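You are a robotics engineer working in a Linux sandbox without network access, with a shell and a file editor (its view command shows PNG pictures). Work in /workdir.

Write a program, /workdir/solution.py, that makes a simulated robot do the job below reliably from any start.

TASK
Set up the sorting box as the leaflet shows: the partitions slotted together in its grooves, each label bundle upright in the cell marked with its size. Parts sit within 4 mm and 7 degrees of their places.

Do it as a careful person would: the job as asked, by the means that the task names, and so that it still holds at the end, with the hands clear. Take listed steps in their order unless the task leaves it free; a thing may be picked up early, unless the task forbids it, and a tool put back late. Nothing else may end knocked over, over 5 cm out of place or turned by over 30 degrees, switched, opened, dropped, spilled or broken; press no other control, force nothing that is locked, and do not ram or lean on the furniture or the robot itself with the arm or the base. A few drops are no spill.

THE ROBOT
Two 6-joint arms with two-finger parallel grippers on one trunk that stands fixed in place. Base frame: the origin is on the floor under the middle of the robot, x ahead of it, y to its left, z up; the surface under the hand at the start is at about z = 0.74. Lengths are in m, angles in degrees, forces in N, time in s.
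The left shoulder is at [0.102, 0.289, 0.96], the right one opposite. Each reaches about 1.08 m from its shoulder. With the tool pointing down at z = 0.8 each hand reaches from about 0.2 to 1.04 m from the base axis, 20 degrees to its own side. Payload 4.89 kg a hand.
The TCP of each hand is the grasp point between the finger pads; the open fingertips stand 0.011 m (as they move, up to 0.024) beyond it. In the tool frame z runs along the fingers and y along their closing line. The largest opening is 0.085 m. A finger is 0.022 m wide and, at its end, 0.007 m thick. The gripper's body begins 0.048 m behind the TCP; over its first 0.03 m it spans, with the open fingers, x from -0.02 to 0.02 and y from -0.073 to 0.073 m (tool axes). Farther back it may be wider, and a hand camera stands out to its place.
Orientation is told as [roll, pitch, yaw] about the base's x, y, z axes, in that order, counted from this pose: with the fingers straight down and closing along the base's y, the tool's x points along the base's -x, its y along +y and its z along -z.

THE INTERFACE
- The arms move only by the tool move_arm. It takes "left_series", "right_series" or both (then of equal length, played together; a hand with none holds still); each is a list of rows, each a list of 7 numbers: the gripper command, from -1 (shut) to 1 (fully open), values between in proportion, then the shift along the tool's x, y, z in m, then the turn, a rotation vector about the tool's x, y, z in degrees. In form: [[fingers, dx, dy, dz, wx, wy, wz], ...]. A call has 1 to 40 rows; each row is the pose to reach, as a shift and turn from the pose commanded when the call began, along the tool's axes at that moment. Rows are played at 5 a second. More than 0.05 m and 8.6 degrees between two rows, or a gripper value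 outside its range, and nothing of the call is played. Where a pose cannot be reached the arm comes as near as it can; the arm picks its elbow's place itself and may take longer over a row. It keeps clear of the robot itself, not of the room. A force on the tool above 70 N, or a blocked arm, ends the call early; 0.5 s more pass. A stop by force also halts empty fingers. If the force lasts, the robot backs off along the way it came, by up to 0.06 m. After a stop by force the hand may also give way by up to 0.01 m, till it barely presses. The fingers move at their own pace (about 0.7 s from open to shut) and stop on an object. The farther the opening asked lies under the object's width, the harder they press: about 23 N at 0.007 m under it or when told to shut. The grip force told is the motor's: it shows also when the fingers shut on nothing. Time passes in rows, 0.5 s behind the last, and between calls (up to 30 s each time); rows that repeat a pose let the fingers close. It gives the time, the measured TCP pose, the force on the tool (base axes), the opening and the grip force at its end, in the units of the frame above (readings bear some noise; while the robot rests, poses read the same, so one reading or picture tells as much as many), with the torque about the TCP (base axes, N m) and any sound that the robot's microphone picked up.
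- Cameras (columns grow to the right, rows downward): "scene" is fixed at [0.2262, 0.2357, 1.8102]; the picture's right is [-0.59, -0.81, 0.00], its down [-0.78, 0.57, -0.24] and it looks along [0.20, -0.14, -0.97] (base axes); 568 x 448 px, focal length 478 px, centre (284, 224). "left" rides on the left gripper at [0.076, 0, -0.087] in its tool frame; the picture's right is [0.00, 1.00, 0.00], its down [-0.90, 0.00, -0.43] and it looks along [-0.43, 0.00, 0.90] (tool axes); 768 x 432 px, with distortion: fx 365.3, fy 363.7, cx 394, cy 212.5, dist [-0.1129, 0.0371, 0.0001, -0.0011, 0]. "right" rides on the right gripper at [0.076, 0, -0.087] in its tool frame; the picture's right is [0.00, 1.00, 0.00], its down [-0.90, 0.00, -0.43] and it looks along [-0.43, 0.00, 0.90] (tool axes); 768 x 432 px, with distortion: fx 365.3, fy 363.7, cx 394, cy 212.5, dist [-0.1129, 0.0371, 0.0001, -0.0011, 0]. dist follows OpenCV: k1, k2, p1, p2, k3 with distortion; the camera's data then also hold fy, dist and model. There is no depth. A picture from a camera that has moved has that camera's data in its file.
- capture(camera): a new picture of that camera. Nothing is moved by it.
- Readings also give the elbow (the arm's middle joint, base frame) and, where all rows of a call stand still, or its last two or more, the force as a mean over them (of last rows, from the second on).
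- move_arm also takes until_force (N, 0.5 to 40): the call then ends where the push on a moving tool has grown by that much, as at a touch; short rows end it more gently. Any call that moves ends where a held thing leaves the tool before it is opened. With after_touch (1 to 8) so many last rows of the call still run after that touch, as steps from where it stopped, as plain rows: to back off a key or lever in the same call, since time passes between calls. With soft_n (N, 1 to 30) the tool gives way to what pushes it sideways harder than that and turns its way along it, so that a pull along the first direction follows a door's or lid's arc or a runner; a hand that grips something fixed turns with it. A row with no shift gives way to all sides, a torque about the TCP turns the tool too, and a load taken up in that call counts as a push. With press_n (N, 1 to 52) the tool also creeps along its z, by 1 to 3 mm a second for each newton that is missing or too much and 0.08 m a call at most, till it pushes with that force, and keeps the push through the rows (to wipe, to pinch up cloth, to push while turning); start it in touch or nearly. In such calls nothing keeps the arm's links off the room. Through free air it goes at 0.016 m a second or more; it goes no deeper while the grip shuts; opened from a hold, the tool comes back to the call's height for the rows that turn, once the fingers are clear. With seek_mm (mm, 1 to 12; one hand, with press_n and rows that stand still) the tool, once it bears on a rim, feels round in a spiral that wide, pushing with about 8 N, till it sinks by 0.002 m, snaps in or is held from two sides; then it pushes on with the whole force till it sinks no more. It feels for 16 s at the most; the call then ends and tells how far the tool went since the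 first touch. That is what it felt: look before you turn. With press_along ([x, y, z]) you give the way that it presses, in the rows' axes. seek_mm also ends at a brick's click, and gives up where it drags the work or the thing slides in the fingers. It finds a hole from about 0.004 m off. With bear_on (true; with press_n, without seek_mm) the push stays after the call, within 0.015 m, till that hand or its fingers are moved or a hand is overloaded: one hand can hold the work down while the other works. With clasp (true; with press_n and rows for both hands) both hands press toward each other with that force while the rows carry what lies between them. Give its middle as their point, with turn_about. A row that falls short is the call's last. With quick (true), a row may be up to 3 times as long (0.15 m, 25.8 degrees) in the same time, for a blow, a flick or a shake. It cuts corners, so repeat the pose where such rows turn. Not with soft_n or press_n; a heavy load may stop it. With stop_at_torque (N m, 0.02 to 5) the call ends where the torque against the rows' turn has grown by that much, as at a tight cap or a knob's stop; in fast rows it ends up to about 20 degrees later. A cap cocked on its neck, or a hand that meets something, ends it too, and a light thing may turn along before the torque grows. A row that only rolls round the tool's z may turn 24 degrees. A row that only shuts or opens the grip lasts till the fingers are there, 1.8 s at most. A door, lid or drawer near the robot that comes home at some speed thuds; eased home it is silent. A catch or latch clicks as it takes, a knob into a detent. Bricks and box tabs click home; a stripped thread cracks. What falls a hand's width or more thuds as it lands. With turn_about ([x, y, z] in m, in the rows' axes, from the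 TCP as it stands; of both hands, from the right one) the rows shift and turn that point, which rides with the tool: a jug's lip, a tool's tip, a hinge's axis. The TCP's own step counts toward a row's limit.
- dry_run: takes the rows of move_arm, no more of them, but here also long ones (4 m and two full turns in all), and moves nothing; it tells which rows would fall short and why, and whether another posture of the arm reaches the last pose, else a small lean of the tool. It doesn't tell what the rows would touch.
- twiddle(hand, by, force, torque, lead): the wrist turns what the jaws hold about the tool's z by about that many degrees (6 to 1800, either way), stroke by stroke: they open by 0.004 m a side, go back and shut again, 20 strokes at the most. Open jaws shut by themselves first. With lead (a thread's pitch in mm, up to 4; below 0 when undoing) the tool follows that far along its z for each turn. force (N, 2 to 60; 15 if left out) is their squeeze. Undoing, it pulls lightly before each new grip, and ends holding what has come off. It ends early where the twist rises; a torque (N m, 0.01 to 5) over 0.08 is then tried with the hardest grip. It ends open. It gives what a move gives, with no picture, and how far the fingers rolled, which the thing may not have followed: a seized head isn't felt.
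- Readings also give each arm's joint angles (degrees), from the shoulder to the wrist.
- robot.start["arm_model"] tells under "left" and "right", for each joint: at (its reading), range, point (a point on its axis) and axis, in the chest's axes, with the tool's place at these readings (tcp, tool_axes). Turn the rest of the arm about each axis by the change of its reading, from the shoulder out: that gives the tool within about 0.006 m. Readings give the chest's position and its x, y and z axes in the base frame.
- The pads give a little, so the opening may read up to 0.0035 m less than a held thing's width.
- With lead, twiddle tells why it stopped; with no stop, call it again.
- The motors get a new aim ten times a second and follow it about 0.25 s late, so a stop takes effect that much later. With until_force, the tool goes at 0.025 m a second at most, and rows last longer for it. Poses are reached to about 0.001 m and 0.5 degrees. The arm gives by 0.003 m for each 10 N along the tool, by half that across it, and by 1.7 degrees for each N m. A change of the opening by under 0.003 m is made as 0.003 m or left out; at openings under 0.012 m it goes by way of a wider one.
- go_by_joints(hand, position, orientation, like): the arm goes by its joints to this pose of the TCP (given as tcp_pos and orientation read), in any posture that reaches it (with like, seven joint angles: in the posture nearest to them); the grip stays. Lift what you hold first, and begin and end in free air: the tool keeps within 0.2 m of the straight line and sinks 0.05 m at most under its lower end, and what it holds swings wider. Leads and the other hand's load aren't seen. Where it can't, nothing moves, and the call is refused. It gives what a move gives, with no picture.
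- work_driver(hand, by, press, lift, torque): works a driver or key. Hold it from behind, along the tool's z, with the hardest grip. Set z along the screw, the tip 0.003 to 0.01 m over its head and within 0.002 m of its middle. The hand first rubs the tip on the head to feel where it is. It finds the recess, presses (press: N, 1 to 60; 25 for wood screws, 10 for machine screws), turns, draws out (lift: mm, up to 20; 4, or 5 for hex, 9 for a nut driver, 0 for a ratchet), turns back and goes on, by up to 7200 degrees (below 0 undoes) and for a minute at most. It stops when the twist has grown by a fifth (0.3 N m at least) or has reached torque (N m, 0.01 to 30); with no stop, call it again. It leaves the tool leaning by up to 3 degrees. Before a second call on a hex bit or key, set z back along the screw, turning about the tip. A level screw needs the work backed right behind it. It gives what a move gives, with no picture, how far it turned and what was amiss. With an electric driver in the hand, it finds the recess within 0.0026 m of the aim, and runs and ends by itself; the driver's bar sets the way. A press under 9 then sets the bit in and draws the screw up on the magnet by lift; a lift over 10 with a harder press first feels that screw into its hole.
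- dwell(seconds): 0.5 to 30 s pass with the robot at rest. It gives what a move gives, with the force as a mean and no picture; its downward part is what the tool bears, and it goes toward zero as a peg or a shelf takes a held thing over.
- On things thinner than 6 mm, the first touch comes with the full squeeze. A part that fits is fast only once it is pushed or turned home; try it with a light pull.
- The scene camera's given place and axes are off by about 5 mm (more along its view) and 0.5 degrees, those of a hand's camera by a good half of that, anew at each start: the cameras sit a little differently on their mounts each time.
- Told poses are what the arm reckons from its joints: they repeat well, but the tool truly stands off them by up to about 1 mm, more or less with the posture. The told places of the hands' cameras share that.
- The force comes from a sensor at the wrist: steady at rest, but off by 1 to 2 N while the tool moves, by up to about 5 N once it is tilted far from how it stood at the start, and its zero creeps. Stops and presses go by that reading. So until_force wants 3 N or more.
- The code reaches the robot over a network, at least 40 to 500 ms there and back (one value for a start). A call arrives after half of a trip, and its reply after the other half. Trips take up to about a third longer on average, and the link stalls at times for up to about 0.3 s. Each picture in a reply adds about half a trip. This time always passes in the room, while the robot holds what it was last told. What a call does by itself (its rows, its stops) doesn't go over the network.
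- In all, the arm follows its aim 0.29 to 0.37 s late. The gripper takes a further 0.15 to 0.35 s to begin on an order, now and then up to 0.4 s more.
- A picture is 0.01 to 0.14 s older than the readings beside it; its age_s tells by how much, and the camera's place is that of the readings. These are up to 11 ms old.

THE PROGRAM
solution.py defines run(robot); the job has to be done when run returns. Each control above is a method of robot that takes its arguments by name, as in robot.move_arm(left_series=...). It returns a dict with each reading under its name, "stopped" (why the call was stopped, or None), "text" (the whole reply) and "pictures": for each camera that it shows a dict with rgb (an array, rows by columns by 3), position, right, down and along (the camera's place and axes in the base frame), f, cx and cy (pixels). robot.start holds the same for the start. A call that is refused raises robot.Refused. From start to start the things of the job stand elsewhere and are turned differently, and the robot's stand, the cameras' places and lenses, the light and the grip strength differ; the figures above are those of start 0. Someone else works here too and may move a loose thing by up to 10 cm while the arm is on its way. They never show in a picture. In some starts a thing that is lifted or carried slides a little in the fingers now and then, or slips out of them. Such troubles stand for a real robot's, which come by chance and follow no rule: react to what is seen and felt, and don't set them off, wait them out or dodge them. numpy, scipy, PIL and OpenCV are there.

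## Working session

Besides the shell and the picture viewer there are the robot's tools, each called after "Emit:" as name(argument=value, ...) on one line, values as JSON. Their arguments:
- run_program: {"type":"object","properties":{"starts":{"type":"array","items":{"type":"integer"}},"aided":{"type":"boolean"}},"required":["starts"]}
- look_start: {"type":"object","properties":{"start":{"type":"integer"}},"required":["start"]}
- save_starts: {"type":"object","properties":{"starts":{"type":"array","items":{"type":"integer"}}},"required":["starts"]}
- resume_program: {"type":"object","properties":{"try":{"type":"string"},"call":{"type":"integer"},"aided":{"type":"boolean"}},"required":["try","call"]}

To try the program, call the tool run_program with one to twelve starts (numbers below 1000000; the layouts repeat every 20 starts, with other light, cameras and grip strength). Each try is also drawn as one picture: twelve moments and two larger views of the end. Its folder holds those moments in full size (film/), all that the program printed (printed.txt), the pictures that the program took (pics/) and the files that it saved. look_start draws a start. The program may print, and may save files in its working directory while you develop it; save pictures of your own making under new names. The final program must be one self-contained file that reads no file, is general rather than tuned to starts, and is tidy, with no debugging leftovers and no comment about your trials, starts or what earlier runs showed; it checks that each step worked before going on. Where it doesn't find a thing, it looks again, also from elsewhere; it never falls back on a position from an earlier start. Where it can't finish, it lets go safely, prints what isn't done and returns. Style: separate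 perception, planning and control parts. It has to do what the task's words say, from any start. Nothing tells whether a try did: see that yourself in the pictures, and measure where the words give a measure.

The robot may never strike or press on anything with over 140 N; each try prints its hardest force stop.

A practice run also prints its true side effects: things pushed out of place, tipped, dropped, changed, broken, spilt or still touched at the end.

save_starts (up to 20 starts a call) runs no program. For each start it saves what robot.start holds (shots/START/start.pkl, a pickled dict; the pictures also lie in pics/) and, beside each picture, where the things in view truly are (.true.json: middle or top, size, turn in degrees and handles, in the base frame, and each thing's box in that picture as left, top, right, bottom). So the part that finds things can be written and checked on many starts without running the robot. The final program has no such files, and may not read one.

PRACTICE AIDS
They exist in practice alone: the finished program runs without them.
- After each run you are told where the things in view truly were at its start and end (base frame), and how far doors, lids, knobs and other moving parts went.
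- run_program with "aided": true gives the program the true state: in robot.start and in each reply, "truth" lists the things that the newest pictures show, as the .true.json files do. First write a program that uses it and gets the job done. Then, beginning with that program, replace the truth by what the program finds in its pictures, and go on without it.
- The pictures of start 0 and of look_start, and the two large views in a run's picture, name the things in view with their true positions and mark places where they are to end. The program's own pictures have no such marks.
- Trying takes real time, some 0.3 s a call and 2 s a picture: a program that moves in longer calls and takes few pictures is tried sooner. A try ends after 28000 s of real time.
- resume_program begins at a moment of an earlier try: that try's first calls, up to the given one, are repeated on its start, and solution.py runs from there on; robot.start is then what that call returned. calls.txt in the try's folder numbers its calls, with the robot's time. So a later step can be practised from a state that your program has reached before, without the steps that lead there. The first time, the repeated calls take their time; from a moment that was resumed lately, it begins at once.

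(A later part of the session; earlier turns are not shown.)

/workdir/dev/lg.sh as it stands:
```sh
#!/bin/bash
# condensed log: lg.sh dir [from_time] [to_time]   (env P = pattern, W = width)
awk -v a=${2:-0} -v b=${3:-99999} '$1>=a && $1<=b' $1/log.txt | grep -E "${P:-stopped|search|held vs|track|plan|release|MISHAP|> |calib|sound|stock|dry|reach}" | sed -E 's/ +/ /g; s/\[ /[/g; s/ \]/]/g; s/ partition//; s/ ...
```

View /workdir/runs/028_start325/dbg_004_track.jpg

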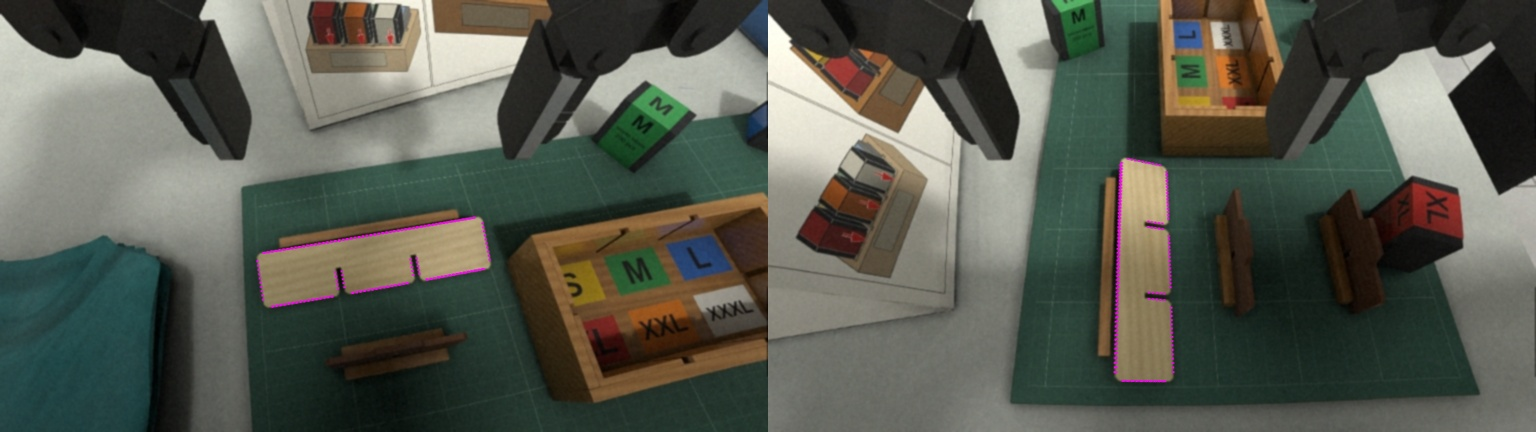

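```bash
cd /workdir; dev/lg.sh runs/028_start325 330 900 | cut -c1-220 | head -120; P="#" W=200 dev/lg.sh runs/028_start325 660 720
```

```text
 350.0 stock dbg7 missing []
 350.0 > fetch long
 350.0 > look_at long
 367.1 track long True seated False [-163.4 69.8 -0.2] [107.3 0.2 0.9] dbg8
 367.1 plan left long None
 373.2 #135 dry right hand would fall short: row 12, 13, 14, 15, 16 (row 12: joint 3 at its end (1 is at the shoulder); short by 0.039 m and 5.0 degrees; no cle
 373.2 plan right long ('grasp', '[-62.1 -17. 23.5] [-90. 0.3 0.3]', 34, 54, 'cost 10.1', False)
 373.2 > pick right long
 392.7 #140 r rows 12 feel at [528.6 208.5 777.7] off [-0.7 0.1 -2.6] [-0.1 -0.1 0.1] op 53.6 F [-0.2 0.7 1.8] j7 -45 STOP12 force on the tool changed by as mu
 401.8 MISHAP the fingers have missed the long
 401.8 > recover
 408.8 > survey
 446.2 stock dbg9 missing []
 446.2 > fetch long
 446.2 > look_at long
 464.2 track long True seated False [-163.9 69. -0.3] [106.5 0.6 1.3] dbg10
 464.2 plan left long None
 470.3 plan right long ('grasp', '[-69. 17. 22.5] [0.5 127. -127.]', 34, 54, 'cost 8.6', False)
 470.3 > pick right long
 492.9 #176 r rows 12 feel at [525.7 338.8 777.2] off [-0.4 -0.4 -3.] [0.1 0.2 0.2] op 54.7 F [-0.6 0.6 1.8] j7 141 STOP11 force on the tool changed by as mu
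 502.4 MISHAP the fingers have missed the long
 502.4 > recover
 509.4 > survey
 544.0 stock dbg11 missing []
 544.0 > fetch long
 544.0 > look_at long
 563.1 track long True seated False [-164. 70.9 0.5] [107.5 0.7 0.9] dbg12
 563.1 plan left long None
 569.2 plan right long ('grasp', '[-62.1 17. 22.9] [0.1 127.2 -127.2]', 34, 54, 'cost 8.5', False)
 569.2 > pick right long
 590.9 #210 r rows 12 feel at [527.8 332.7 777.8] off [0.1 -0.3 -2.7] [0.1 0. -0.2] op 53.6 F [-1.1 0.1 1.] j7 141 STOP12 force on the tool changed by as mu
 600.6 MISHAP the fingers have missed the long
 600.6 > recover
 607.5 > survey
 642.2 stock dbg13 missing []
 642.2 > fetch long
 642.2 > look_at long
 660.9 track long True seated False [-163.6 68.9 -0.7] [107.5 -0.3 0.3] dbg14
 660.9 plan left long None
 667.1 #240 dry right hand would fall short: row 12, 13, 14, 15, 16 (row 12: joint 3 at its end (1 is at the shoulder); short by 0.04 m and 5.0 degrees; no clea
 667.1 #241 dry right hand would fall short: row 12, 13, 14, 15, 16 (row 12: joint 3 at its end (1 is at the shoulder); short by 0.04 m and 2.0 degrees; no clea
 667.1 plan right long None
 667.1 > pick left long
 686.2 #247 l rows 5 at [534. 347.8 774.4] off [0.6 -0.3 -3.1] [-0.2 0.1 -0.2] op 0.0 F [0.1 0.9 -0.6] j7 60 STOP2 force on the tool passed its limit a
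 686.2 MISHAP the left arm was stopped on its way
 686.2 > recover
 693.6 > survey
 719.3 stock dbg15 missing []
 719.3 > fetch long
 719.3 > look_at long
 737.7 track long True seated False [-162.4 26.2 -10.5] [-73.3 4.8 -6.4] dbg16
 737.7 plan left long None
 743.6 plan right long ('grasp', '[69. 17. 23.4] [90. -0.2 0.2]', 34, 54, 'cost 6.3', False)
 743.6 > pick right long
 766.4 #276 r rows 12 feel at [527.1 336.2 777.3] off [0.1 -0.7 -2.5] [0.1 -0.1 -0.3] op 54.7 F [-0.1 -0.6 1.8] j7 -30 STOP12 force on the tool changed by as mu
 775.9 MISHAP the fingers have missed the long
 775.9 > recover
 783.8 > survey
 820.2 stock dbg17 missing []
 820.2 > fetch long
 820.2 > look_at long
 838.8 track long True seated False [-159.8 38.2 -8.7] [-74.7 5.9 -4.5] dbg18
 838.8 plan left long None
 845.0 plan right long ('grasp', '[55.2 17. 23.1] [90. -1.6 1.6]', 34, 54, 'cost 4.6', False)
 845.0 > pick right long
 876.7 > hand_over
 660.9 #237 l rows 13 at [534. 269.8 889.8] off [-0.7 0. -0.5] [-0.1 -0. 0.3] op 85.0 F [0.1 0.2 -0.7] j7 -88 
 660.9 #238 capture left
 667.1 #239 l rows 21 at [250.3 799.9 1200.2] off [-0.1 -0.3 -0.2] [0.1 -0. -0.2] op 85.0 F [0.3 0.4 -1.] j7 -22 
 667.1 #240 dry right hand would fall short: row 12, 13, 14, 15, 16 (row 12: joint 3 at its end (1 is at the shoulder); short by 0.04 m and 5.0 degrees; no clear post
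 667.1 #241 dry right hand would fall short: row 12, 13, 14, 15, 16 (row 12: joint 3 at its end (1 is at the shoulder); short by 0.04 m and 2.0 degrees; no clear post
 677.8 #244 l rows 20 at [533.4 369.4 832.5] off [0.2 0.3 -0.2] [0.2 0.1 -0.1] op 54.4 F [0.8 0.9 -1.4] j7 58 
 681.2 #245 l rows 12 feel at [533.4 369.2 802.9] off [0.1 0.3 0.3] [0.1 0.1 -0.1] op 54.4 F [0.3 0.8 -1.5] j7 58 
 684.6 #246 l rows 12 feel at [533.7 346.1 771.4] off [0.3 -0. 0.4] [0.2 0.1 -0.1] op 54.4 F [0.6 1.2 -1.1] j7 61 
 686.2 #247 l rows 5 at [534. 347.8 774.4] off [0.6 -0.3 -3.1] [-0.2 0.1 -0.2] op 0.0 F [0.1 0.9 -0.6] j7 60 STOP2 force on the tool passed its limit a
 691.2 #250 l rows 7 at [534.3 348. 794.2] off [-0.3 -0.3 0.] [0. 0. 0.] op 0.0 F [0.5 0.9 -1.7] j7 60 
 693.6 #251 l rows 7 at [533.7 347.7 889.4] off [0.1 0.3 0.] [0. 0. 0.] op 0.0 F [1. 0.9 -2.] j7 60 
 698.4 #252 l rows 19 at [513.3 106.8 1138.5] off [0. 0. -0.1] [0.2 -0.1 0.1] op 85.0 F [-1. 0.3 0.2] j7 16 
 698.4 #253 capture left
 701.2 #254 l rows 7 at [513.5 -23.2 1018.4] off [-0.2 0. -0.1] [0. -0. -0.] op 85.0 F [-1. 0.1 0.4] j7 25 
 701.2 #255 capture left
 703.9 #256 l rows 6 at [407. 57.2 992.8] off [0.1 0.4 -0.5] [0.2 -0. 0.] op 85.0 F [0.3 0.3 -1.1] j7 31 
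 703.9 #257 capture left
 707.0 #258 l rows 8 at [512.8 237. 1018.5] off [0.5 0.2 0.1] [-0.1 0. -0.1] op 85.0 F [-0.5 -0.3 -0.5] j7 5 
 707.0 #259 capture left
 711.9 #260 l rows 17 at [480.5 230.6 992.2] off [-0.2 -0.6 0.1] [-0.1 0. -0.] op 85.0 F [0.2 0.1 -0.2] j7 -83 
 711.9 #261 capture left
 717.5 #262 l rows 21 at [481.1 4.7 991.9] off [-0.3 0.1 0.4] [-0.1 -0.2 0.] op 85.0 F [0.5 0.3 -0.8] j7 106 
 719.3 #263 l rows 4 at [480.9 -17. 992.4] off [-0.2 0.2 -0.1] [-0. -0.2 -0.1] op 85.0 F [-0.1 0.2 -0.8] j7 124 
 719.3 #264 capture left
```

```bash
cd /workdir; P="#" W=200 dev/lg.sh runs/028_start325 180 204; P="#" W=200 dev/lg.sh runs/028_start325 288 306;  P="#" W=200 dev/lg.sh runs/028_start325 760 777; P="#" W=200 dev/lg.sh runs/028_start325 858 877; cat dev/debug.py | head -90; grep -n "def gripper_blocks" -A28 src/20_models.py; grep -n "def fingertip" -A8 src/20_models.py
```

```text
 181.3 #63 r rows 21 at [431.8 -32.4 991.5] off [-0.4 0.5 -2.] [0. 0. -0.1] op 54.4 F [0.2 -0.2 1.3] j7 -7 
 185.1 #64 r rows 14 at [518.4 332.8 842.1] off [-0.7 -0.1 -2.5] [-0.1 0. 0.1] op 54.0 F [-0.2 0.6 2.] j7 -37 
 186.7 #65 r rows 3 at [519.2 332.4 839.4] off [-0.3 0. 0.3] [-0.1 0. 0.1] op 54.4 F [-0.1 0.6 1.3] j7 -37 
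 190.0 #66 r rows 12 feel at [519.2 332.4 812.3] off [-0.3 -0.2 -0.4] [-0.1 0. 0.1] op 54.0 F [-0.1 0.1 0.7] j7 -37 
 193.1 #67 r rows 12 feel at [530.9 332.2 778.5] off [-0.1 -0.2 -3.7] [-0.2 0. 0.1] op 54.4 F [0.2 0.2 2.] j7 -38 STOP11 force on the tool changed by as mu
 194.7 #68 r rows 3 at [530.9 332.4 779.4] off [-0.2 -0.3 0.6] [0.1 -0. 0.] op 54.4 F [0.1 0.2 1.3] j7 -38 
 197.5 #69 r rows 5 at [530.2 332.4 780.6] off [-0.2 0. -0.8] [0.2 0. 0.] op 0.0 F [0.5 0.3 3.5] j7 -38 
 200.4 #70 r rows 5 at [530.5 332.6 779.4] off [-0.3 0.1 0.5] [0.2 0. 0.] op 54.0 F [-0.1 0.7 0.3] j7 -38 
 202.6 #71 r rows 6 at [518.7 332.5 812.4] off [-0.2 0.5 0.4] [0.1 0. 0.] op 54.0 F [0. 0.7 0.5] j7 -37 
 291.2 #102 r rows 12 feel at [518.8 339.1 811.8] off [-0.3 0. 0.2] [-0.2 -0. -0.] op 54.0 F [0.3 0.6 1.2] j7 -37 
 294.5 #103 r rows 12 feel at [530.9 338.9 777.7] off [-0. -1.2 -2.7] [-0.3 -0. -0.] op 54.0 F [-0.1 0.8 1.9] j7 -38 STOP12 force on the tool changed by as mu
 296.1 #104 r rows 3 at [530.8 339.1 779.] off [-0.2 -0.3 0.2] [0.1 -0. 0.] op 54.0 F [0. 0.9 1.1] j7 -38 
 299.7 #105 r rows 5 at [530.5 339.7 781.] off [-0.8 -0.6 -1.8] [0.1 -0. 0.] op 0.0 F [-0.7 0.6 5.8] j7 -38 
 302.9 #106 r rows 5 at [530.5 339.7 780.7] off [-0.7 -0.4 -1.2] [0.1 -0. 0.] op 53.6 F [0.3 0.8 0.8] j7 -38 
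 305.1 #107 r rows 6 at [519.7 339.3 812.5] off [-0.2 0.4 0.4] [-0. 0. -0.] op 53.6 F [0.5 0.6 0.9] j7 -37 
 760.0 #274 r rows 3 at [516.3 337.5 837.9] off [0.2 -0. 0.7] [0.1 0. -0.3] op 54.7 F [0.1 0. 0.8] j7 -30 
 763.2 #275 r rows 11 feel at [516.5 337.7 811.9] off [0. -0.3 0.3] [0.1 0. -0.3] op 54.4 F [0.5 -0.3 1.1] j7 -30 
 766.4 #276 r rows 12 feel at [527.1 336.2 777.3] off [0.1 -0.7 -2.5] [0.1 -0.1 -0.3] op 54.7 F [-0.1 -0.6 1.8] j7 -30 STOP12 force on the tool changed by as mu
 768.0 #277 r rows 3 at [527.3 336.3 778.5] off [-0.1 -0.5 0.4] [0. 0.1 -0.] op 54.7 F [0. -0.4 0.9] j7 -30 
 770.8 #278 r rows 5 at [526.4 336.3 778.3] off [0. 0.5 0.3] [0. -0. 0.] op 0.0 F [0.3 -0.1 1.3] j7 -30 
 773.7 #279 r rows 5 at [526.7 336. 778.4] off [0.3 0. 0.2] [0. -0. 0.] op 54.4 F [0. 0.3 0.7] j7 -30 
 775.9 #280 r rows 6 at [516.8 337.5 812.2] off [-0. -0. -0.] [0. -0. 0.] op 54.4 F [0.8 -0.5 0.9] j7 -30 
 861.3 #309 r rows 13 at [529.3 321.5 838.8] off [-0.4 -0.8 -0.8] [0. -0. 0.2] op 54.4 F [-0.1 -0.3 0.5] j7 -31 
 865.4 #310 r rows 11 feel at [528.9 321.2 814.2] off [-0. -0.3 -0.5] [0. -0. 0.2] op 54.4 F [0.3 -0.1 0.9] j7 -31 
 868.8 #311 r rows 12 feel at [538.4 320.2 776.5] off [-0.3 0.3 -0.6] [-0.1 -0. 0.2] op 54.4 F [-0.2 0. 1.8] j7 -31 
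 871.4 #312 r rows 5 at [538.1 320.2 776.8] off [-0.2 0.4 -0.9] [-0.2 -0.1 0.1] op 33.8 F [-0.4 0.1 3.] j7 -32 
 873.7 #313 r rows 7 at [538.7 320.4 796.5] off [-0.4 -0.1 -0.3] [-0.1 -0.1 0.1] op 33.8 F [-0.2 -0.8 0.4] j7 -32 
 876.7 #314 r rows 10 at [538.5 320.6 951.5] off [-0.5 0.2 -0.1] [-0.1 -0. 0.1] op 33.8 F [0.1 -0.3 0.] j7 -32 


# ---------------------------------------------------------------- development hooks
import time as _time, pickle as _pickle, traceback as _tb
np.set_printoptions(precision=1, suppress=True, linewidth=200)
_LOG = open("log.txt", "w"); _N = [0]; _JOB = [None]; _T = [0.0]; _CALLS = []
def _log(*a): print("%6.1f" % _T[0], *a, file=_LOG, flush=True)
def _tw(p):
    t = to_twist(p); return "%s %s" % (t[:3] * 1e3, np.degrees(t[3:]))
def _draw(views, things, tag):
    ims = []
    for view in views:
        im = np.clip(view.image, 0, 255).astype(np.uint8)[:, :, ::-1].copy()
        for t in things:
            if t is None or t.pose is None: continue
            _, p, _ = visible_edges(view, t, _JOB[0].scene.others(t))
            for u in view.project(p): cv2.circle(im, tuple(np.round(u * 16).astype(int)), 8, (255, 0, 255), -1, cv2.LINE_AA, 4)
        ims.append(im[::-1, ::-1])
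    while len(ims) % 2: ims.append(ims[0] * 0)
    _N[0] += 1
    cv2.imwrite("dbg_%03d_%s.jpg" % (_N[0], tag), np.vstack([np.hstack(ims[i:i + 2]) for i in range(0, len(ims), 2)]))
    return "dbg%d" % _N[0]
def _wrap(owner, name, after=None, before=None):
    f = getattr(owner, name) if not isinstance(owner, dict) else owner[name]
    def g(*a, **k):
        if before: before(*a, **k)
        r = f(*a, **k)
        if after: after(r, *a, **k)
        return r
    if isinstance(owner, dict): owner[name] = g
    else: setattr(owner, name, g)
def _keep(kind, r, views, thing, others, *rest):
    _CALLS.append(dict(kind=kind, t=_T[0], views=[(v.n, v.pose, v.hands, v.camera.gains) for v in views], name=thing.name, racked=thing.shape in RACKED.values(), pose=thing.pose,
                       others=[(o.name, o.shape is HOLDERS[LONG], o.pose) for o in others], rest=rest, found=r[0] and r[0].pose, q=r[1]))
_G = globals()
_wrap(_G, "follow", lambda r, v, t, *a: (_log("   follow", t.name, "q%.2f" % r[1], _tw(inverse(t.pose) @ r[0].pose)), _keep("follow", r, v, t, *a)))
_wrap(_G, "search", lambda r, v, t, *a: (_log("   search", t.name, "q%.2f" % r[1], r[0] and _tw(r[0].pose)), _keep("search", r, v, t, *a)))
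_wrap(_G, "search_fallen", lambda r, v, t, *a: (_log("   search_fallen", t.name, "q%.2f" % r[1], r[0] and _tw(r[0].pose), _draw(v, [r[0]], "fallen")), _keep("fallen", r, v, t, *a)))
_wrap(Planner, "move", lambda r, s, p: _log("  plan", s.side, p.name, r and ("grasp", _tw(r.grasp.hold), round(r.grasp.width * 1e3), round(r.grasp.opening * 1e3), "cost %.1f" % r.grasp.cost, r.rest is not None and _tw(r.rest))))
_wrap(_G, "release_height", lambda r, *a: _log("  release height %.1f" % (r * 1e3)))
_wrap(Scene, "calibrate", lambda r, s, v: _log("  calibrate", r, "fix", _tw(v[0].camera.fix), "box", _tw(s.box.pose), edge_support(v, s.box, s.others(s.box))))
_wrap(Scene, "take_stock", lambda r, s, v: _log("  stock", _draw(v, [s.box] + s.others(s.box), "stock"), "missing", [p.name for p in s.parts if p.pose is None]))
_wrap(Scene, "track_held", lambda r, s, v, p, c: _log("  held vs seat", r, _tw(inverse(s.seat_of(p)) @ p.pose), _draw(v, [s.box, p], "held")))
_wrap(Scene, "track", lambda r, s, v, p, *a: len(v) <= 4 and p.pose is not None and _log("  track", p.name, r, "seated", s.is_seated(p), _tw(inverse(s.seat_of(p)) @ p.pose), _draw(v, [p], "track") if len(v) <= 2 or not r else ""))
_STATES = []
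def _state(s, p):
    sc = s.scene; _STATES.append(dict(t=_T[0], side=s.side, part=p.name, box=sc.box.pose, parts=[q.pose for q in sc.parts], holders=[(h.shape is HOLDERS[LONG], h.pose) for h in sc.holders], overview=[(v.n, v.pose, v.hands, v.camera.gains) for v in sc.overview]))
_wrap(Planner, "move", None, _state)
_wrap(Lookout, "view", lambda r, s, *a: setattr(r, "n", s.robot.n))
_wrap(Mishap, "__init__", None, lambda s, *a: _log("MISHAP", *a))
for _o, _ns in ((Job, ("pick", "insert", "set_down", "fetch", "put_aside", "hand_over", "recover", "finish")), (Lookout, ("survey", "look_at", "look_round", "search_for", "inspect"))):
    for _n in _ns:
        _wrap(_o, _n, None, (lambda n: lambda s, *a, **k: _log(">", n, *[x.name if isinstance(x, Thing) else x.side for x in a if isinstance(x, (Thing, Arm))]))(_n))
_SAB = {}; _PLAN = {}; _PHASE = [None]
def _sabotage(arm, k):
    """_PLAN[name] = (phase, share): opens the fingers on the way."""
    if arm.side != "left" or not arm.part or arm.part.name not in _PLAN or _PHASE[0] != "insert": return False
    phase, share = _PLAN[arm.part.name]; rows = k["left_series"]
    if (phase == "entry") != ("until_force" in k): return False
    del _PLAN[arm.part.name]; n = max(1, int(len(rows) * share)); wide = 2 * (arm.grasp.width + 0.012) / FULL_OPENING - 1
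    tail = (rows + [rows[-1]] * 5)[n:n + 4]
    k["left_series"] = rows[:n] + [[wide, *r[1:]] for r in tail] + [[wide, *tail[-1][1:]]] * 3 + [[-1, *tail[-1][1:]]] * 6
    k.pop("until_force", None); print("SABOTAGE", arm.part.name, phase, round(share, 2)); return True
def _plan_sabotage(robot):
    rng = np.random.default_rng(int(abs(sum(robot.start["left_tcp_pos"]) + sum(robot.start["right_tcp_pos"])) * 1e4) + _SAB.get("seed", 0))
    for part in parts_in_order():
        if rng.random() < _SAB.get("bundle" if part.is_bundle else "partition", 0):
            _PLAN[part.name] = ("entry" if rng.random() < _SAB.get("entry", 0) else "carry", rng.uniform(*_SAB.get("share", (0, 0.8))))
    if rng.random() < _SAB.get("box", 0):
        _MOVES[parts_in_order()[rng.integers(9)].name] = turn(Z, rng.uniform(0, 360)) @ X * rng.choice([0.008, 0.015, 0.025, 0.048, 0.07, 0.1])
_MOVES = {}
def _fake_move(job):
    shift = _MOVES.pop(job.arm.part.name, None)
    if shift is not None:
        job.scene.move_box(shifted(job.scene.box.pose, shift)); print("SABOTAGE box belief", job.arm.part.name, shift * 1e3); _log("SABOTAGE box belief", shift * 1e3)
_wrap(Job, "insert", None, _fake_move)
_wrap(Job, "insert", None, lambda s: _PHASE.__setitem__(0, "insert"))
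_wrap(Job, "advance", None, lambda s, p: _PHASE.__setitem__(0, None))
_wrap(Job, "recover", None, lambda s: _PHASE.__setitem__(0, None))
_UNWOUND = set()
def _unwind(s, arm):
    if _SAB.get("unwind") and _T[0] > 60 and arm.side not in _UNWOUND and gap(arm.aim, PARKING[arm.side])[0] > 0.1:
        _UNWOUND.add(arm.side); arm.unwind(PARKING[arm.side]); print("UNWOUND", arm.side, _tw(inverse(PARKING[arm.side]) @ arm.pose))
_wrap(Lookout, "park", None, _unwind)
class _Robot:
    def go_by_joints(s, **k):
        s.n += 1; r = s.r.go_by_joints(**k); _T[0] = r["time"]; _log("     #%d go_by_joints" % s.n, k["hand"], r[k["hand"] + "_joint angles"], r["stopped"]); return r
    def dwell(s, **k):
        s.n += 1; r = s.r.dwell(**k); _T[0] = r["time"]; return r
    def __init__(s, robot): s.r = robot; s.start = robot.start; s.Refused = robot.Refused; s.n = 0; s.caps = []
191:def gripper_blocks(opening):
192-    """The hand in its tool frame: pads first, then links, palm, wrist and camera."""
193-    inner, tip = opening / 2 / MM, fingertip(opening) / MM
194-    blocks = [block((-11, 11), (s * inner, s * (inner + 7)), (tip - 38, tip)) for s in (-1, 1)]
195-    for s in (-1, 1):
196-        blocks += [block((-8, 8), (s * (inner + 7), s * (inner + 13)), (tip - 38, tip - 6)),
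197-                   block((-19, 19), (s * inner, s * (inner + 16)), (tip - 48, tip - 37)),
198-                   block((-14, 14), (s * inner, s * (inner + 32)), (tip - 58, tip - 43)),
199-                   block((-19, 19), (s * 0.6 * inner, s * (52 + inner / 2)), (-92, tip - 56))]
200-    return blocks + [block((-20, 20), (-42, 42), (-103, -48)), block((-56, -30), (-18, 18), (-122, -85)),
201-                     block((-38, 38), (-38, 38), (-190, -103)), block((64, 98), (-16, 16), (-117, -84))]
202-
203-
204-class Thing:
205-    """A shape at a place. A part also has a seat: its pose in the finished box, in the box's axes.
206-
207-    The pose is None while it is not known. While a hand holds the part, it is where it was taken.
208-    """
209-
210-    def __init__(self, name, shape, place=None, seat=None):
211-        self.name, self.shape, self.pose, self.seat = name, shape, place, seat
212-        self.held = False
213-
214-    @property
215-    def is_bundle(self):
216-        return self.shape in BUNDLES.values()
217-
218-    @property
219-    def middle(self):
186:def fingertip(opening):
187-    """How far the fingertips stand beyond the TCP; they swing forward as they close."""
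188-    return np.sqrt(0.0575 ** 2 - (0.037 - (FULL_OPENING - opening) / 2) ** 2) - 0.033
189-
190-
191-def gripper_blocks(opening):
192-    """The hand in its tool frame: pads first, then links, palm, wrist and camera."""
193-    inner, tip = opening / 2 / MM, fingertip(opening) / MM
194-    blocks = [block((-11, 11), (s * inner, s * (inner + 7)), (tip - 38, tip)) for s in (-1, 1)]
```

```bash
cd /workdir; cat src/38_scene.py
```

```text
class Scene:
    """What is known of the things, kept up to date from pictures."""

    def __init__(self):
        self.box = Thing("box", BOX)
        self.parts = parts_in_order()
        self.holders = []
        self.overview = []    # the pictures of the last survey

    @property
    def level(self):
        """Height of the mat on which the box stands."""
        return TABLE_HEIGHT + BOARD_THICKNESS if self.box.pose is None else self.box.pose[2, 3]

    @property
    def work_area(self):
        return square(self.box.middle, (0.28, 0.35))

    def others(self, thing):
        """All things at known places but this one."""
        return [other for other in [self.box, *self.holders, *self.parts]
                if other.pose is not None and not other.held and other.name != thing.name]

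    def seat_of(self, part):
        """Of the part's two equal poses in its seat, the one nearer to its pose."""
        seat = self.box.pose @ part.seat
        return min(seat, half_turned(seat), key=lambda p: gap(p, part.pose)[1])

    def is_seated(self, part):
        if part.pose is None or part.seat is None or part.held:
            return False
        error = to_twist(inverse(self.seat_of(part)) @ part.pose)
        error[0] *= part.is_bundle or 0.3    # the grooves hold a partition truer than it can be seen
        return np.linalg.norm(error[:3]) < 3.2 * MM and np.degrees(np.linalg.norm(error[3:])) < 6

    def is_built_in(self, part):
        """Whether it is a seated partition that later parts hold fast and largely hide."""
        return (not part.is_bundle and self.is_seated(part)
                and any(map(self.is_seated, self.parts[self.parts.index(part) + 1:])))

    def off_box(self, points):
        """How far points are from the box and the room above it; below 0 inside."""
        return distance_to(self.box.pose, [np.array([BOX.corners.min(0), BOX.corners.max(0) + Z])], points)

    def is_astray(self, part):
        """Whether a part lies in or on the box, but not in its seat."""
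        return self.off_box(part.middle) < 0 and not self.is_seated(part)

    # ---- the box

    def move_box(self, place):
        for part in filter(self.is_seated, self.parts):
            part.pose = place @ inverse(self.box.pose) @ part.pose
        self.box.pose = place

    def track_box(self, views, loads=()):
        """Finds the box again close to where it was. Tells if it is there."""
        play, others = spread((3, 3, 1e-3), (1e-3, 1e-3, 2)), [*self.others(self.box), *loads]
        found, quality = follow(views, self.box, others, play)
        if quality > LIKELY:
            refine(views, {found: play}, others, (2, 2), ARM_SLACK)
            self.move_box(found.pose)
        return quality > LIKELY

    def seek_box(self, views, area):
        """Looks for the box all over an area; it is taken to stay on its level. Tells if it was found."""
        found, quality = search(views, self.box, [], area, self.level)
        if quality > POSSIBLE:
            self.move_box(pose((*found.pose[:2, 3], self.level), turn(Z, heading(found.pose[:, 0]))))
        return quality > POSSIBLE and self.track_box(views) or quality > FAIR

    def calibrate(self, views):
        """Finds how a camera sits on its mount from pictures of the box. Tells if that worked.

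        Pictures from many sides also tell where the box is; a single one takes that as known.
        """
        camera, others = views[0].camera, self.others(self.box)
        for view in views:
            align(view, self.box, others)
        for prior in [spread(10, (0.05, 0.05, 3))] * 3 if len(views) > 1 else [FIRM]:
            refine(views, {self.box: prior}, others, (4, 4, 3, 2, 2), ARM_SLACK, MOUNT_SLACK)
            for view in views:
                view.pose = view.told @ camera.fix
        worked = all(edge_support([view], self.box, others)[0] > 0.7 for view in views)
        if not worked:
            camera.fix = np.eye(4)
        return worked

    # ---- the parts

    def accept(self, views, part, found, quality, least):
        """Takes a fit as the part's pose if it is good enough, and tells so."""
        if quality > least:
            part.pose = right_way_round(views, found, self.others(part))
        return quality > least

    def track(self, views, part, least=LIKELY):
        """Finds a part again close to where it was. Tells if it is there."""
        if part.pose is None:
            return False
        if self.is_built_in(part):
            found, quality = follow(views, part, self.others(part), spread((0.2, 1, 3), 3))
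            part.pose = found.pose if quality > SURE else part.pose
            return True
        racked = any(gap(holder.pose, part.pose)[0] < 5 * MM for holder in self.holders)
        play = spread((3, 1, 0.3), (2, 0.1, 1)) if racked else spread(3, 4)
        return self.accept(views, part, *follow(views, part, self.others(part), play), least)

    def track_held(self, views, load, closing):
        """Finds a held part, which can only slide between the pads; closing is in the part's axes."""
        play = spread(4 - 3.85 * np.abs(closing), 0.1 + 5 * np.abs(closing))
        find = follow_lengthwise if load.shape is LONG else follow
        found, quality = find(views, load, self.others(load), play)
        load.pose = found.pose
        return quality > LIKELY

    def track_offered(self, views, load, fingertips):
        """Finds a partition that a hand holds out; it may have swung between the fingertips."""
        others = self.others(load)
        fits = [follow(views, load, others, spread(3, 4))]
        if fits[0][1] < PERFECT:
            fits.append(search_swung(views, load, others, fingertips))
        return self.accept(views, load, *max(fits, key=lambda fit: fit[1]), FAIR)

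    def seek_seated(self, views, part):
        """Looks for a part in its seat."""
        seated = part.at(self.box.pose @ part.seat)
        self.accept(views, part, *follow(views, seated, self.others(part), spread(1, 2)), LIKELY)

    def seek(self, views, part):
        """Looks for a part that rests somewhere round the box; a partition may stand in a holder."""
        others, area = self.others(part), self.work_area
        racked = loose = (None, 0.0)
        if part.shape in RACKED:
            racked = search(views, Thing(part.name, RACKED[part.shape]), others, area, self.level)
        if racked[1] < SURE:
            loose = search(views, part, others, area, self.level - BOARD_THICKNESS / 3)
        if self.accept(views, part, *racked, max(LIKELY, loose[1] - 0.2)):
            self.holders = [holder for holder in self.holders if gap(holder.pose, part.pose)[0] > 0.03]
            self.holders.append(Thing("holder", HOLDERS[part.shape], part.pose))
        else:
            self.accept(views, part, *loose, POSSIBLE)

    def seek_fallen(self, views, part, area):
        """Looks for a part that may lie askew, unless it is where it was thought to be. Tells if found."""
        others = self.others(part)
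        found, quality = search_fallen(views, part, others, area, self.level)
        if part.pose is not None:
            near, support = follow(views, part, others, spread(3, 4))
            if support > quality - 0.05 or quality < FAIR:
                return self.accept(views, part, near, support, LIKELY)
        return self.accept(views, part, found, quality, FAIR)

    def take_stock(self, views):
        """Brings all parts up to date; those not found have no pose afterwards."""
        self.overview = views
        for part in reversed(self.parts):
            if not part.held and not self.track(views, part):
                part.pose = None
        for find in (self.seek_seated, self.seek):
            for part in sorted(self.parts, key=lambda part: not part.is_bundle):
                if part.pose is None:
                    find(views, part)

    def swap_for_twin(self, part):
        """Lets a cross partition change roles with the other one, unless that is in its seat."""
        for twin in self.parts:
            if twin.shape is part.shape and not self.is_seated(twin):
                part.pose, twin.pose = twin.pose, part.pose

    def note_fall(self, part, place):
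        """Guesses where a part has landed that fell from this pose: back, in its seat or on the mat."""
        below = raised(place, self.level - apply(place, part.shape.corners)[:, 2].min())
        near = [guess for guess in (part.pose, self.seat_of(part.at(place)))
                if np.linalg.norm(guess[:2, 3] - place[:2, 3]) < 8 * MM and gap(guess, place)[1] < 15]
        part.pose = near[0] if near else below

    # ---- free space

    def seen_against(self, points, colours):
        """Through which points some picture of the survey shows a surface of one of these colours."""
        seen = np.zeros(len(points), bool)
        for view in self.overview:
            pixels = view.project(points)
            free = view.contains(pixels)
            for hand in view.hands:
                free &= np.isinf(first_hit(*hand, view.eye, points, 2 * MM))
            for step in ((-2, -2), (-2, 2), (2, -2), (2, 2)):
                columns, rows = (pixels[free] + step + 0.5).astype(int).T
                free[free] = view.evidence[rows, columns][:, [*map(COLOURS.index, colours)]].max(1) > 0
            seen |= free
        return seen

    def unknown(self, points):
        """Which points are not known to be free, apart from the box."""
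        return (self.off_box(points) > 8 * MM) & ~self.seen_against(points, ["mat", "table"])

    def bare_mat(self):
        """A function that tells how far round a place (x, y) the survey showed nothing but mat."""
        step = 5 * MM
        cells = grid(self.work_area, step)
        points = np.dstack([cells, np.full(cells.shape[:2], self.level)]).reshape(-1, 3)
        bare = self.seen_against(points, ["mat"]).reshape(cells.shape[:2]).astype(np.uint8)
        room = cv2.distanceTransform(cv2.medianBlur(bare, 3), cv2.DIST_L2, 3) * step

        def room_at(places):
            index = np.clip((places[..., :2] - cells[0, 0]) / step + 0.5, 0, np.subtract(room.shape, 1))
            return room[tuple(np.moveaxis(index, -1, 0).astype(int))]

        return room_at
```

```bash
cd /workdir; ls dev; sed -n 90,140p dev/debug.py; cat dev/common.py; grep -l states.pkl dev/*.py
```

```text
base.py
build.sh
cal0.py
common.py
crop.py
crop2.py
debug.py
drops.py
ed.py
ends.py
entries.sh
faces.py
faces2.py
faces3.py
kin.py
lg.sh
mont.py
offs.py
par.sh
reachmap.py
show.py
t1.py
t10.py
t11.py
t12.py
t13.py
t14.py
t15.py
t16.py
t17.py
t18.py
t19.py
t2.py
t20.py
t21.py
t22.py
t23.py
t24.py
t25.py
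t26.py
t27.py
t28.py
t29.py
t3.py
t30.py
t31.py
t32.py
t33.py
t34.py
t35.py
t36.py
t37.py
t4.py
t5.py
t6.py
t7.py
t8.py
t9.py
unused.py
vis.py
    def __init__(s, robot): s.r = robot; s.start = robot.start; s.Refused = robot.Refused; s.n = 0; s.caps = []
    def __getattr__(s, name): return getattr(s.r, name)
    def capture(s, **k):
        s.n += 1; r = s.r.capture(**k); j = _JOB[0]
        s.caps.append(dict(n=s.n, side=k["camera"], hands=[(a.pose, a.opening) for a in (j.arm, j.helper)]))
        _log("     #%d capture" % s.n, k["camera"]); return r
    def dry_run(s, **k):
        s.n += 1; r = s.r.dry_run(**k)
        if "fall short" in r["text"]: _log("     #%d dry" % s.n, r["text"][:150])
        return r
    def move_arm(s, **k):
        side = "left" if "left_series" in k else "right"; arm = _JOB[0].arm if side == "left" else _JOB[0].helper
        dropped = _sabotage(arm, k)
        s.n += 1; r = s.r.move_arm(**k); _T[0] = r["time"]
        if dropped: r["stopped"] = "SABOTAGE drop"
        row = np.array(k[side + "_series"][-1]); aim = arm.aim @ from_twist(np.r_[row[1:4], np.radians(row[4:])]); arm.read(r)
        _log("     #%d %s rows %d%s at" % (s.n, side[0], len(k[side + "_series"]), " feel" * ("until_force" in k)), arm.pose[:3, 3] * 1e3, "off", _tw(inverse(aim) @ arm.pose), "op %.1f" % (arm.opening * 1e3),
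             "F", np.array(r[side + "_contact_force"]), "j7 %.0f" % r[side + "_joint angles"][-1], (r["stopped"] or "")[:70], *["%s: %s" % (key, str(r[key])[:80]) for key in r if "sound" in key or "reach" in key or "heard" in key])
        return r
_wrap(Job, "__init__", lambda r, s, *a: _JOB.__setitem__(0, s))
_run = run
def run(robot):
    t0 = _time.process_time(); robot = _Robot(robot); _plan_sabotage(robot)
    try: _run(robot)
    except Exception: print(_tb.format_exc()[-1500:])
    _pickle.dump(robot.caps, open("caps.pkl", "wb")); _pickle.dump(_CALLS, open("fits.pkl", "wb")); _pickle.dump(_STATES, open("states.pkl", "wb"))
    print("calls", robot.n, "pics", len(robot.caps), "cpu %.0f" % (_time.process_time() - t0))
import sys,glob,pickle,time,os
os.chdir('/workdir')
exec(''.join(open(f).read() for f in sorted(glob.glob('/workdir/src/[0-9]*.py'))),globals())
np.set_printoptions(precision=2,suppress=True,linewidth=200)
DOWN_=np.diag([-1.,1,-1])
def toolpose(d,side='left'): return pose(d[side+'_tcp_pos'],Rotation.from_euler('xyz',d[side+'_orientation'],degrees=True).as_matrix()@DOWN_)
def load_survey(path,cam=None):
    S=pickle.load(open(path,'rb')); cam=cam or Camera()
    views=[View(d['pic'],cam,[(toolpose(d),gripper_blocks(min(d['left_opening'],0.085)))]) for d in S]
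    T={}
    for d in S:
        for t in d['truth']:
            if 'centre' in t and 'yaw' in t: T[(t['name'],tuple(np.round(t['centre'],2)))]=t
    return views,list(T.values()),cam
def draw(view,things,scale=2,others=(),crop=None):
    im=cv2.resize(np.clip(view.image,0,255).astype(np.uint8)[:,:,::-1],None,fx=scale,fy=scale,interpolation=cv2.INTER_CUBIC)
    for t in things:
        if t.pose is None: continue
        seen,p,_=visible_edges(view,t,[o for o in [*things,*others] if o.pose is not None])
        for u in view.project(p): cv2.circle(im,tuple(np.round(((u+0.5)*scale-0.5)*16).astype(int)),int(12),(255,0,255),-1,cv2.LINE_AA,4)
    return im[::-1,::-1].copy()
import json
def load_run(path,cams=None):
    """-> dict call number -> View"""
    cams=cams or {'left':Camera(),'right':Camera()}; out={}
    class Lazy(dict):
        def __missing__(s,n):
            c=caps[n]; f=sorted((g[:-5] for g in glob.glob(path+'/pics/*.json') if '/000_' not in g and 'true' not in g),key=lambda g:int(g.split('/')[-1].split('_')[0]))[list(caps).index(n)]
            pic=json.load(open(f+'.json')); pic['rgb']=cv2.imread(f+'.png')[:,:,::-1]
            s[n]=View(pic,cams[c['side']],[(p,gripper_blocks(o)) for p,o in c['hands']]); s[n].tool=c['hands'][0][0]; return s[n]
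    caps={c['n']:c for c in pickle.load(open(path+'/caps.pkl','rb'))}
    return Lazy(),list(caps),cams
def tw(p):
    t=to_twist(p); return "%s %s"%(t[:3]*1e3,np.degrees(t[3:]))
dev/debug.py
dev/t17.py
```

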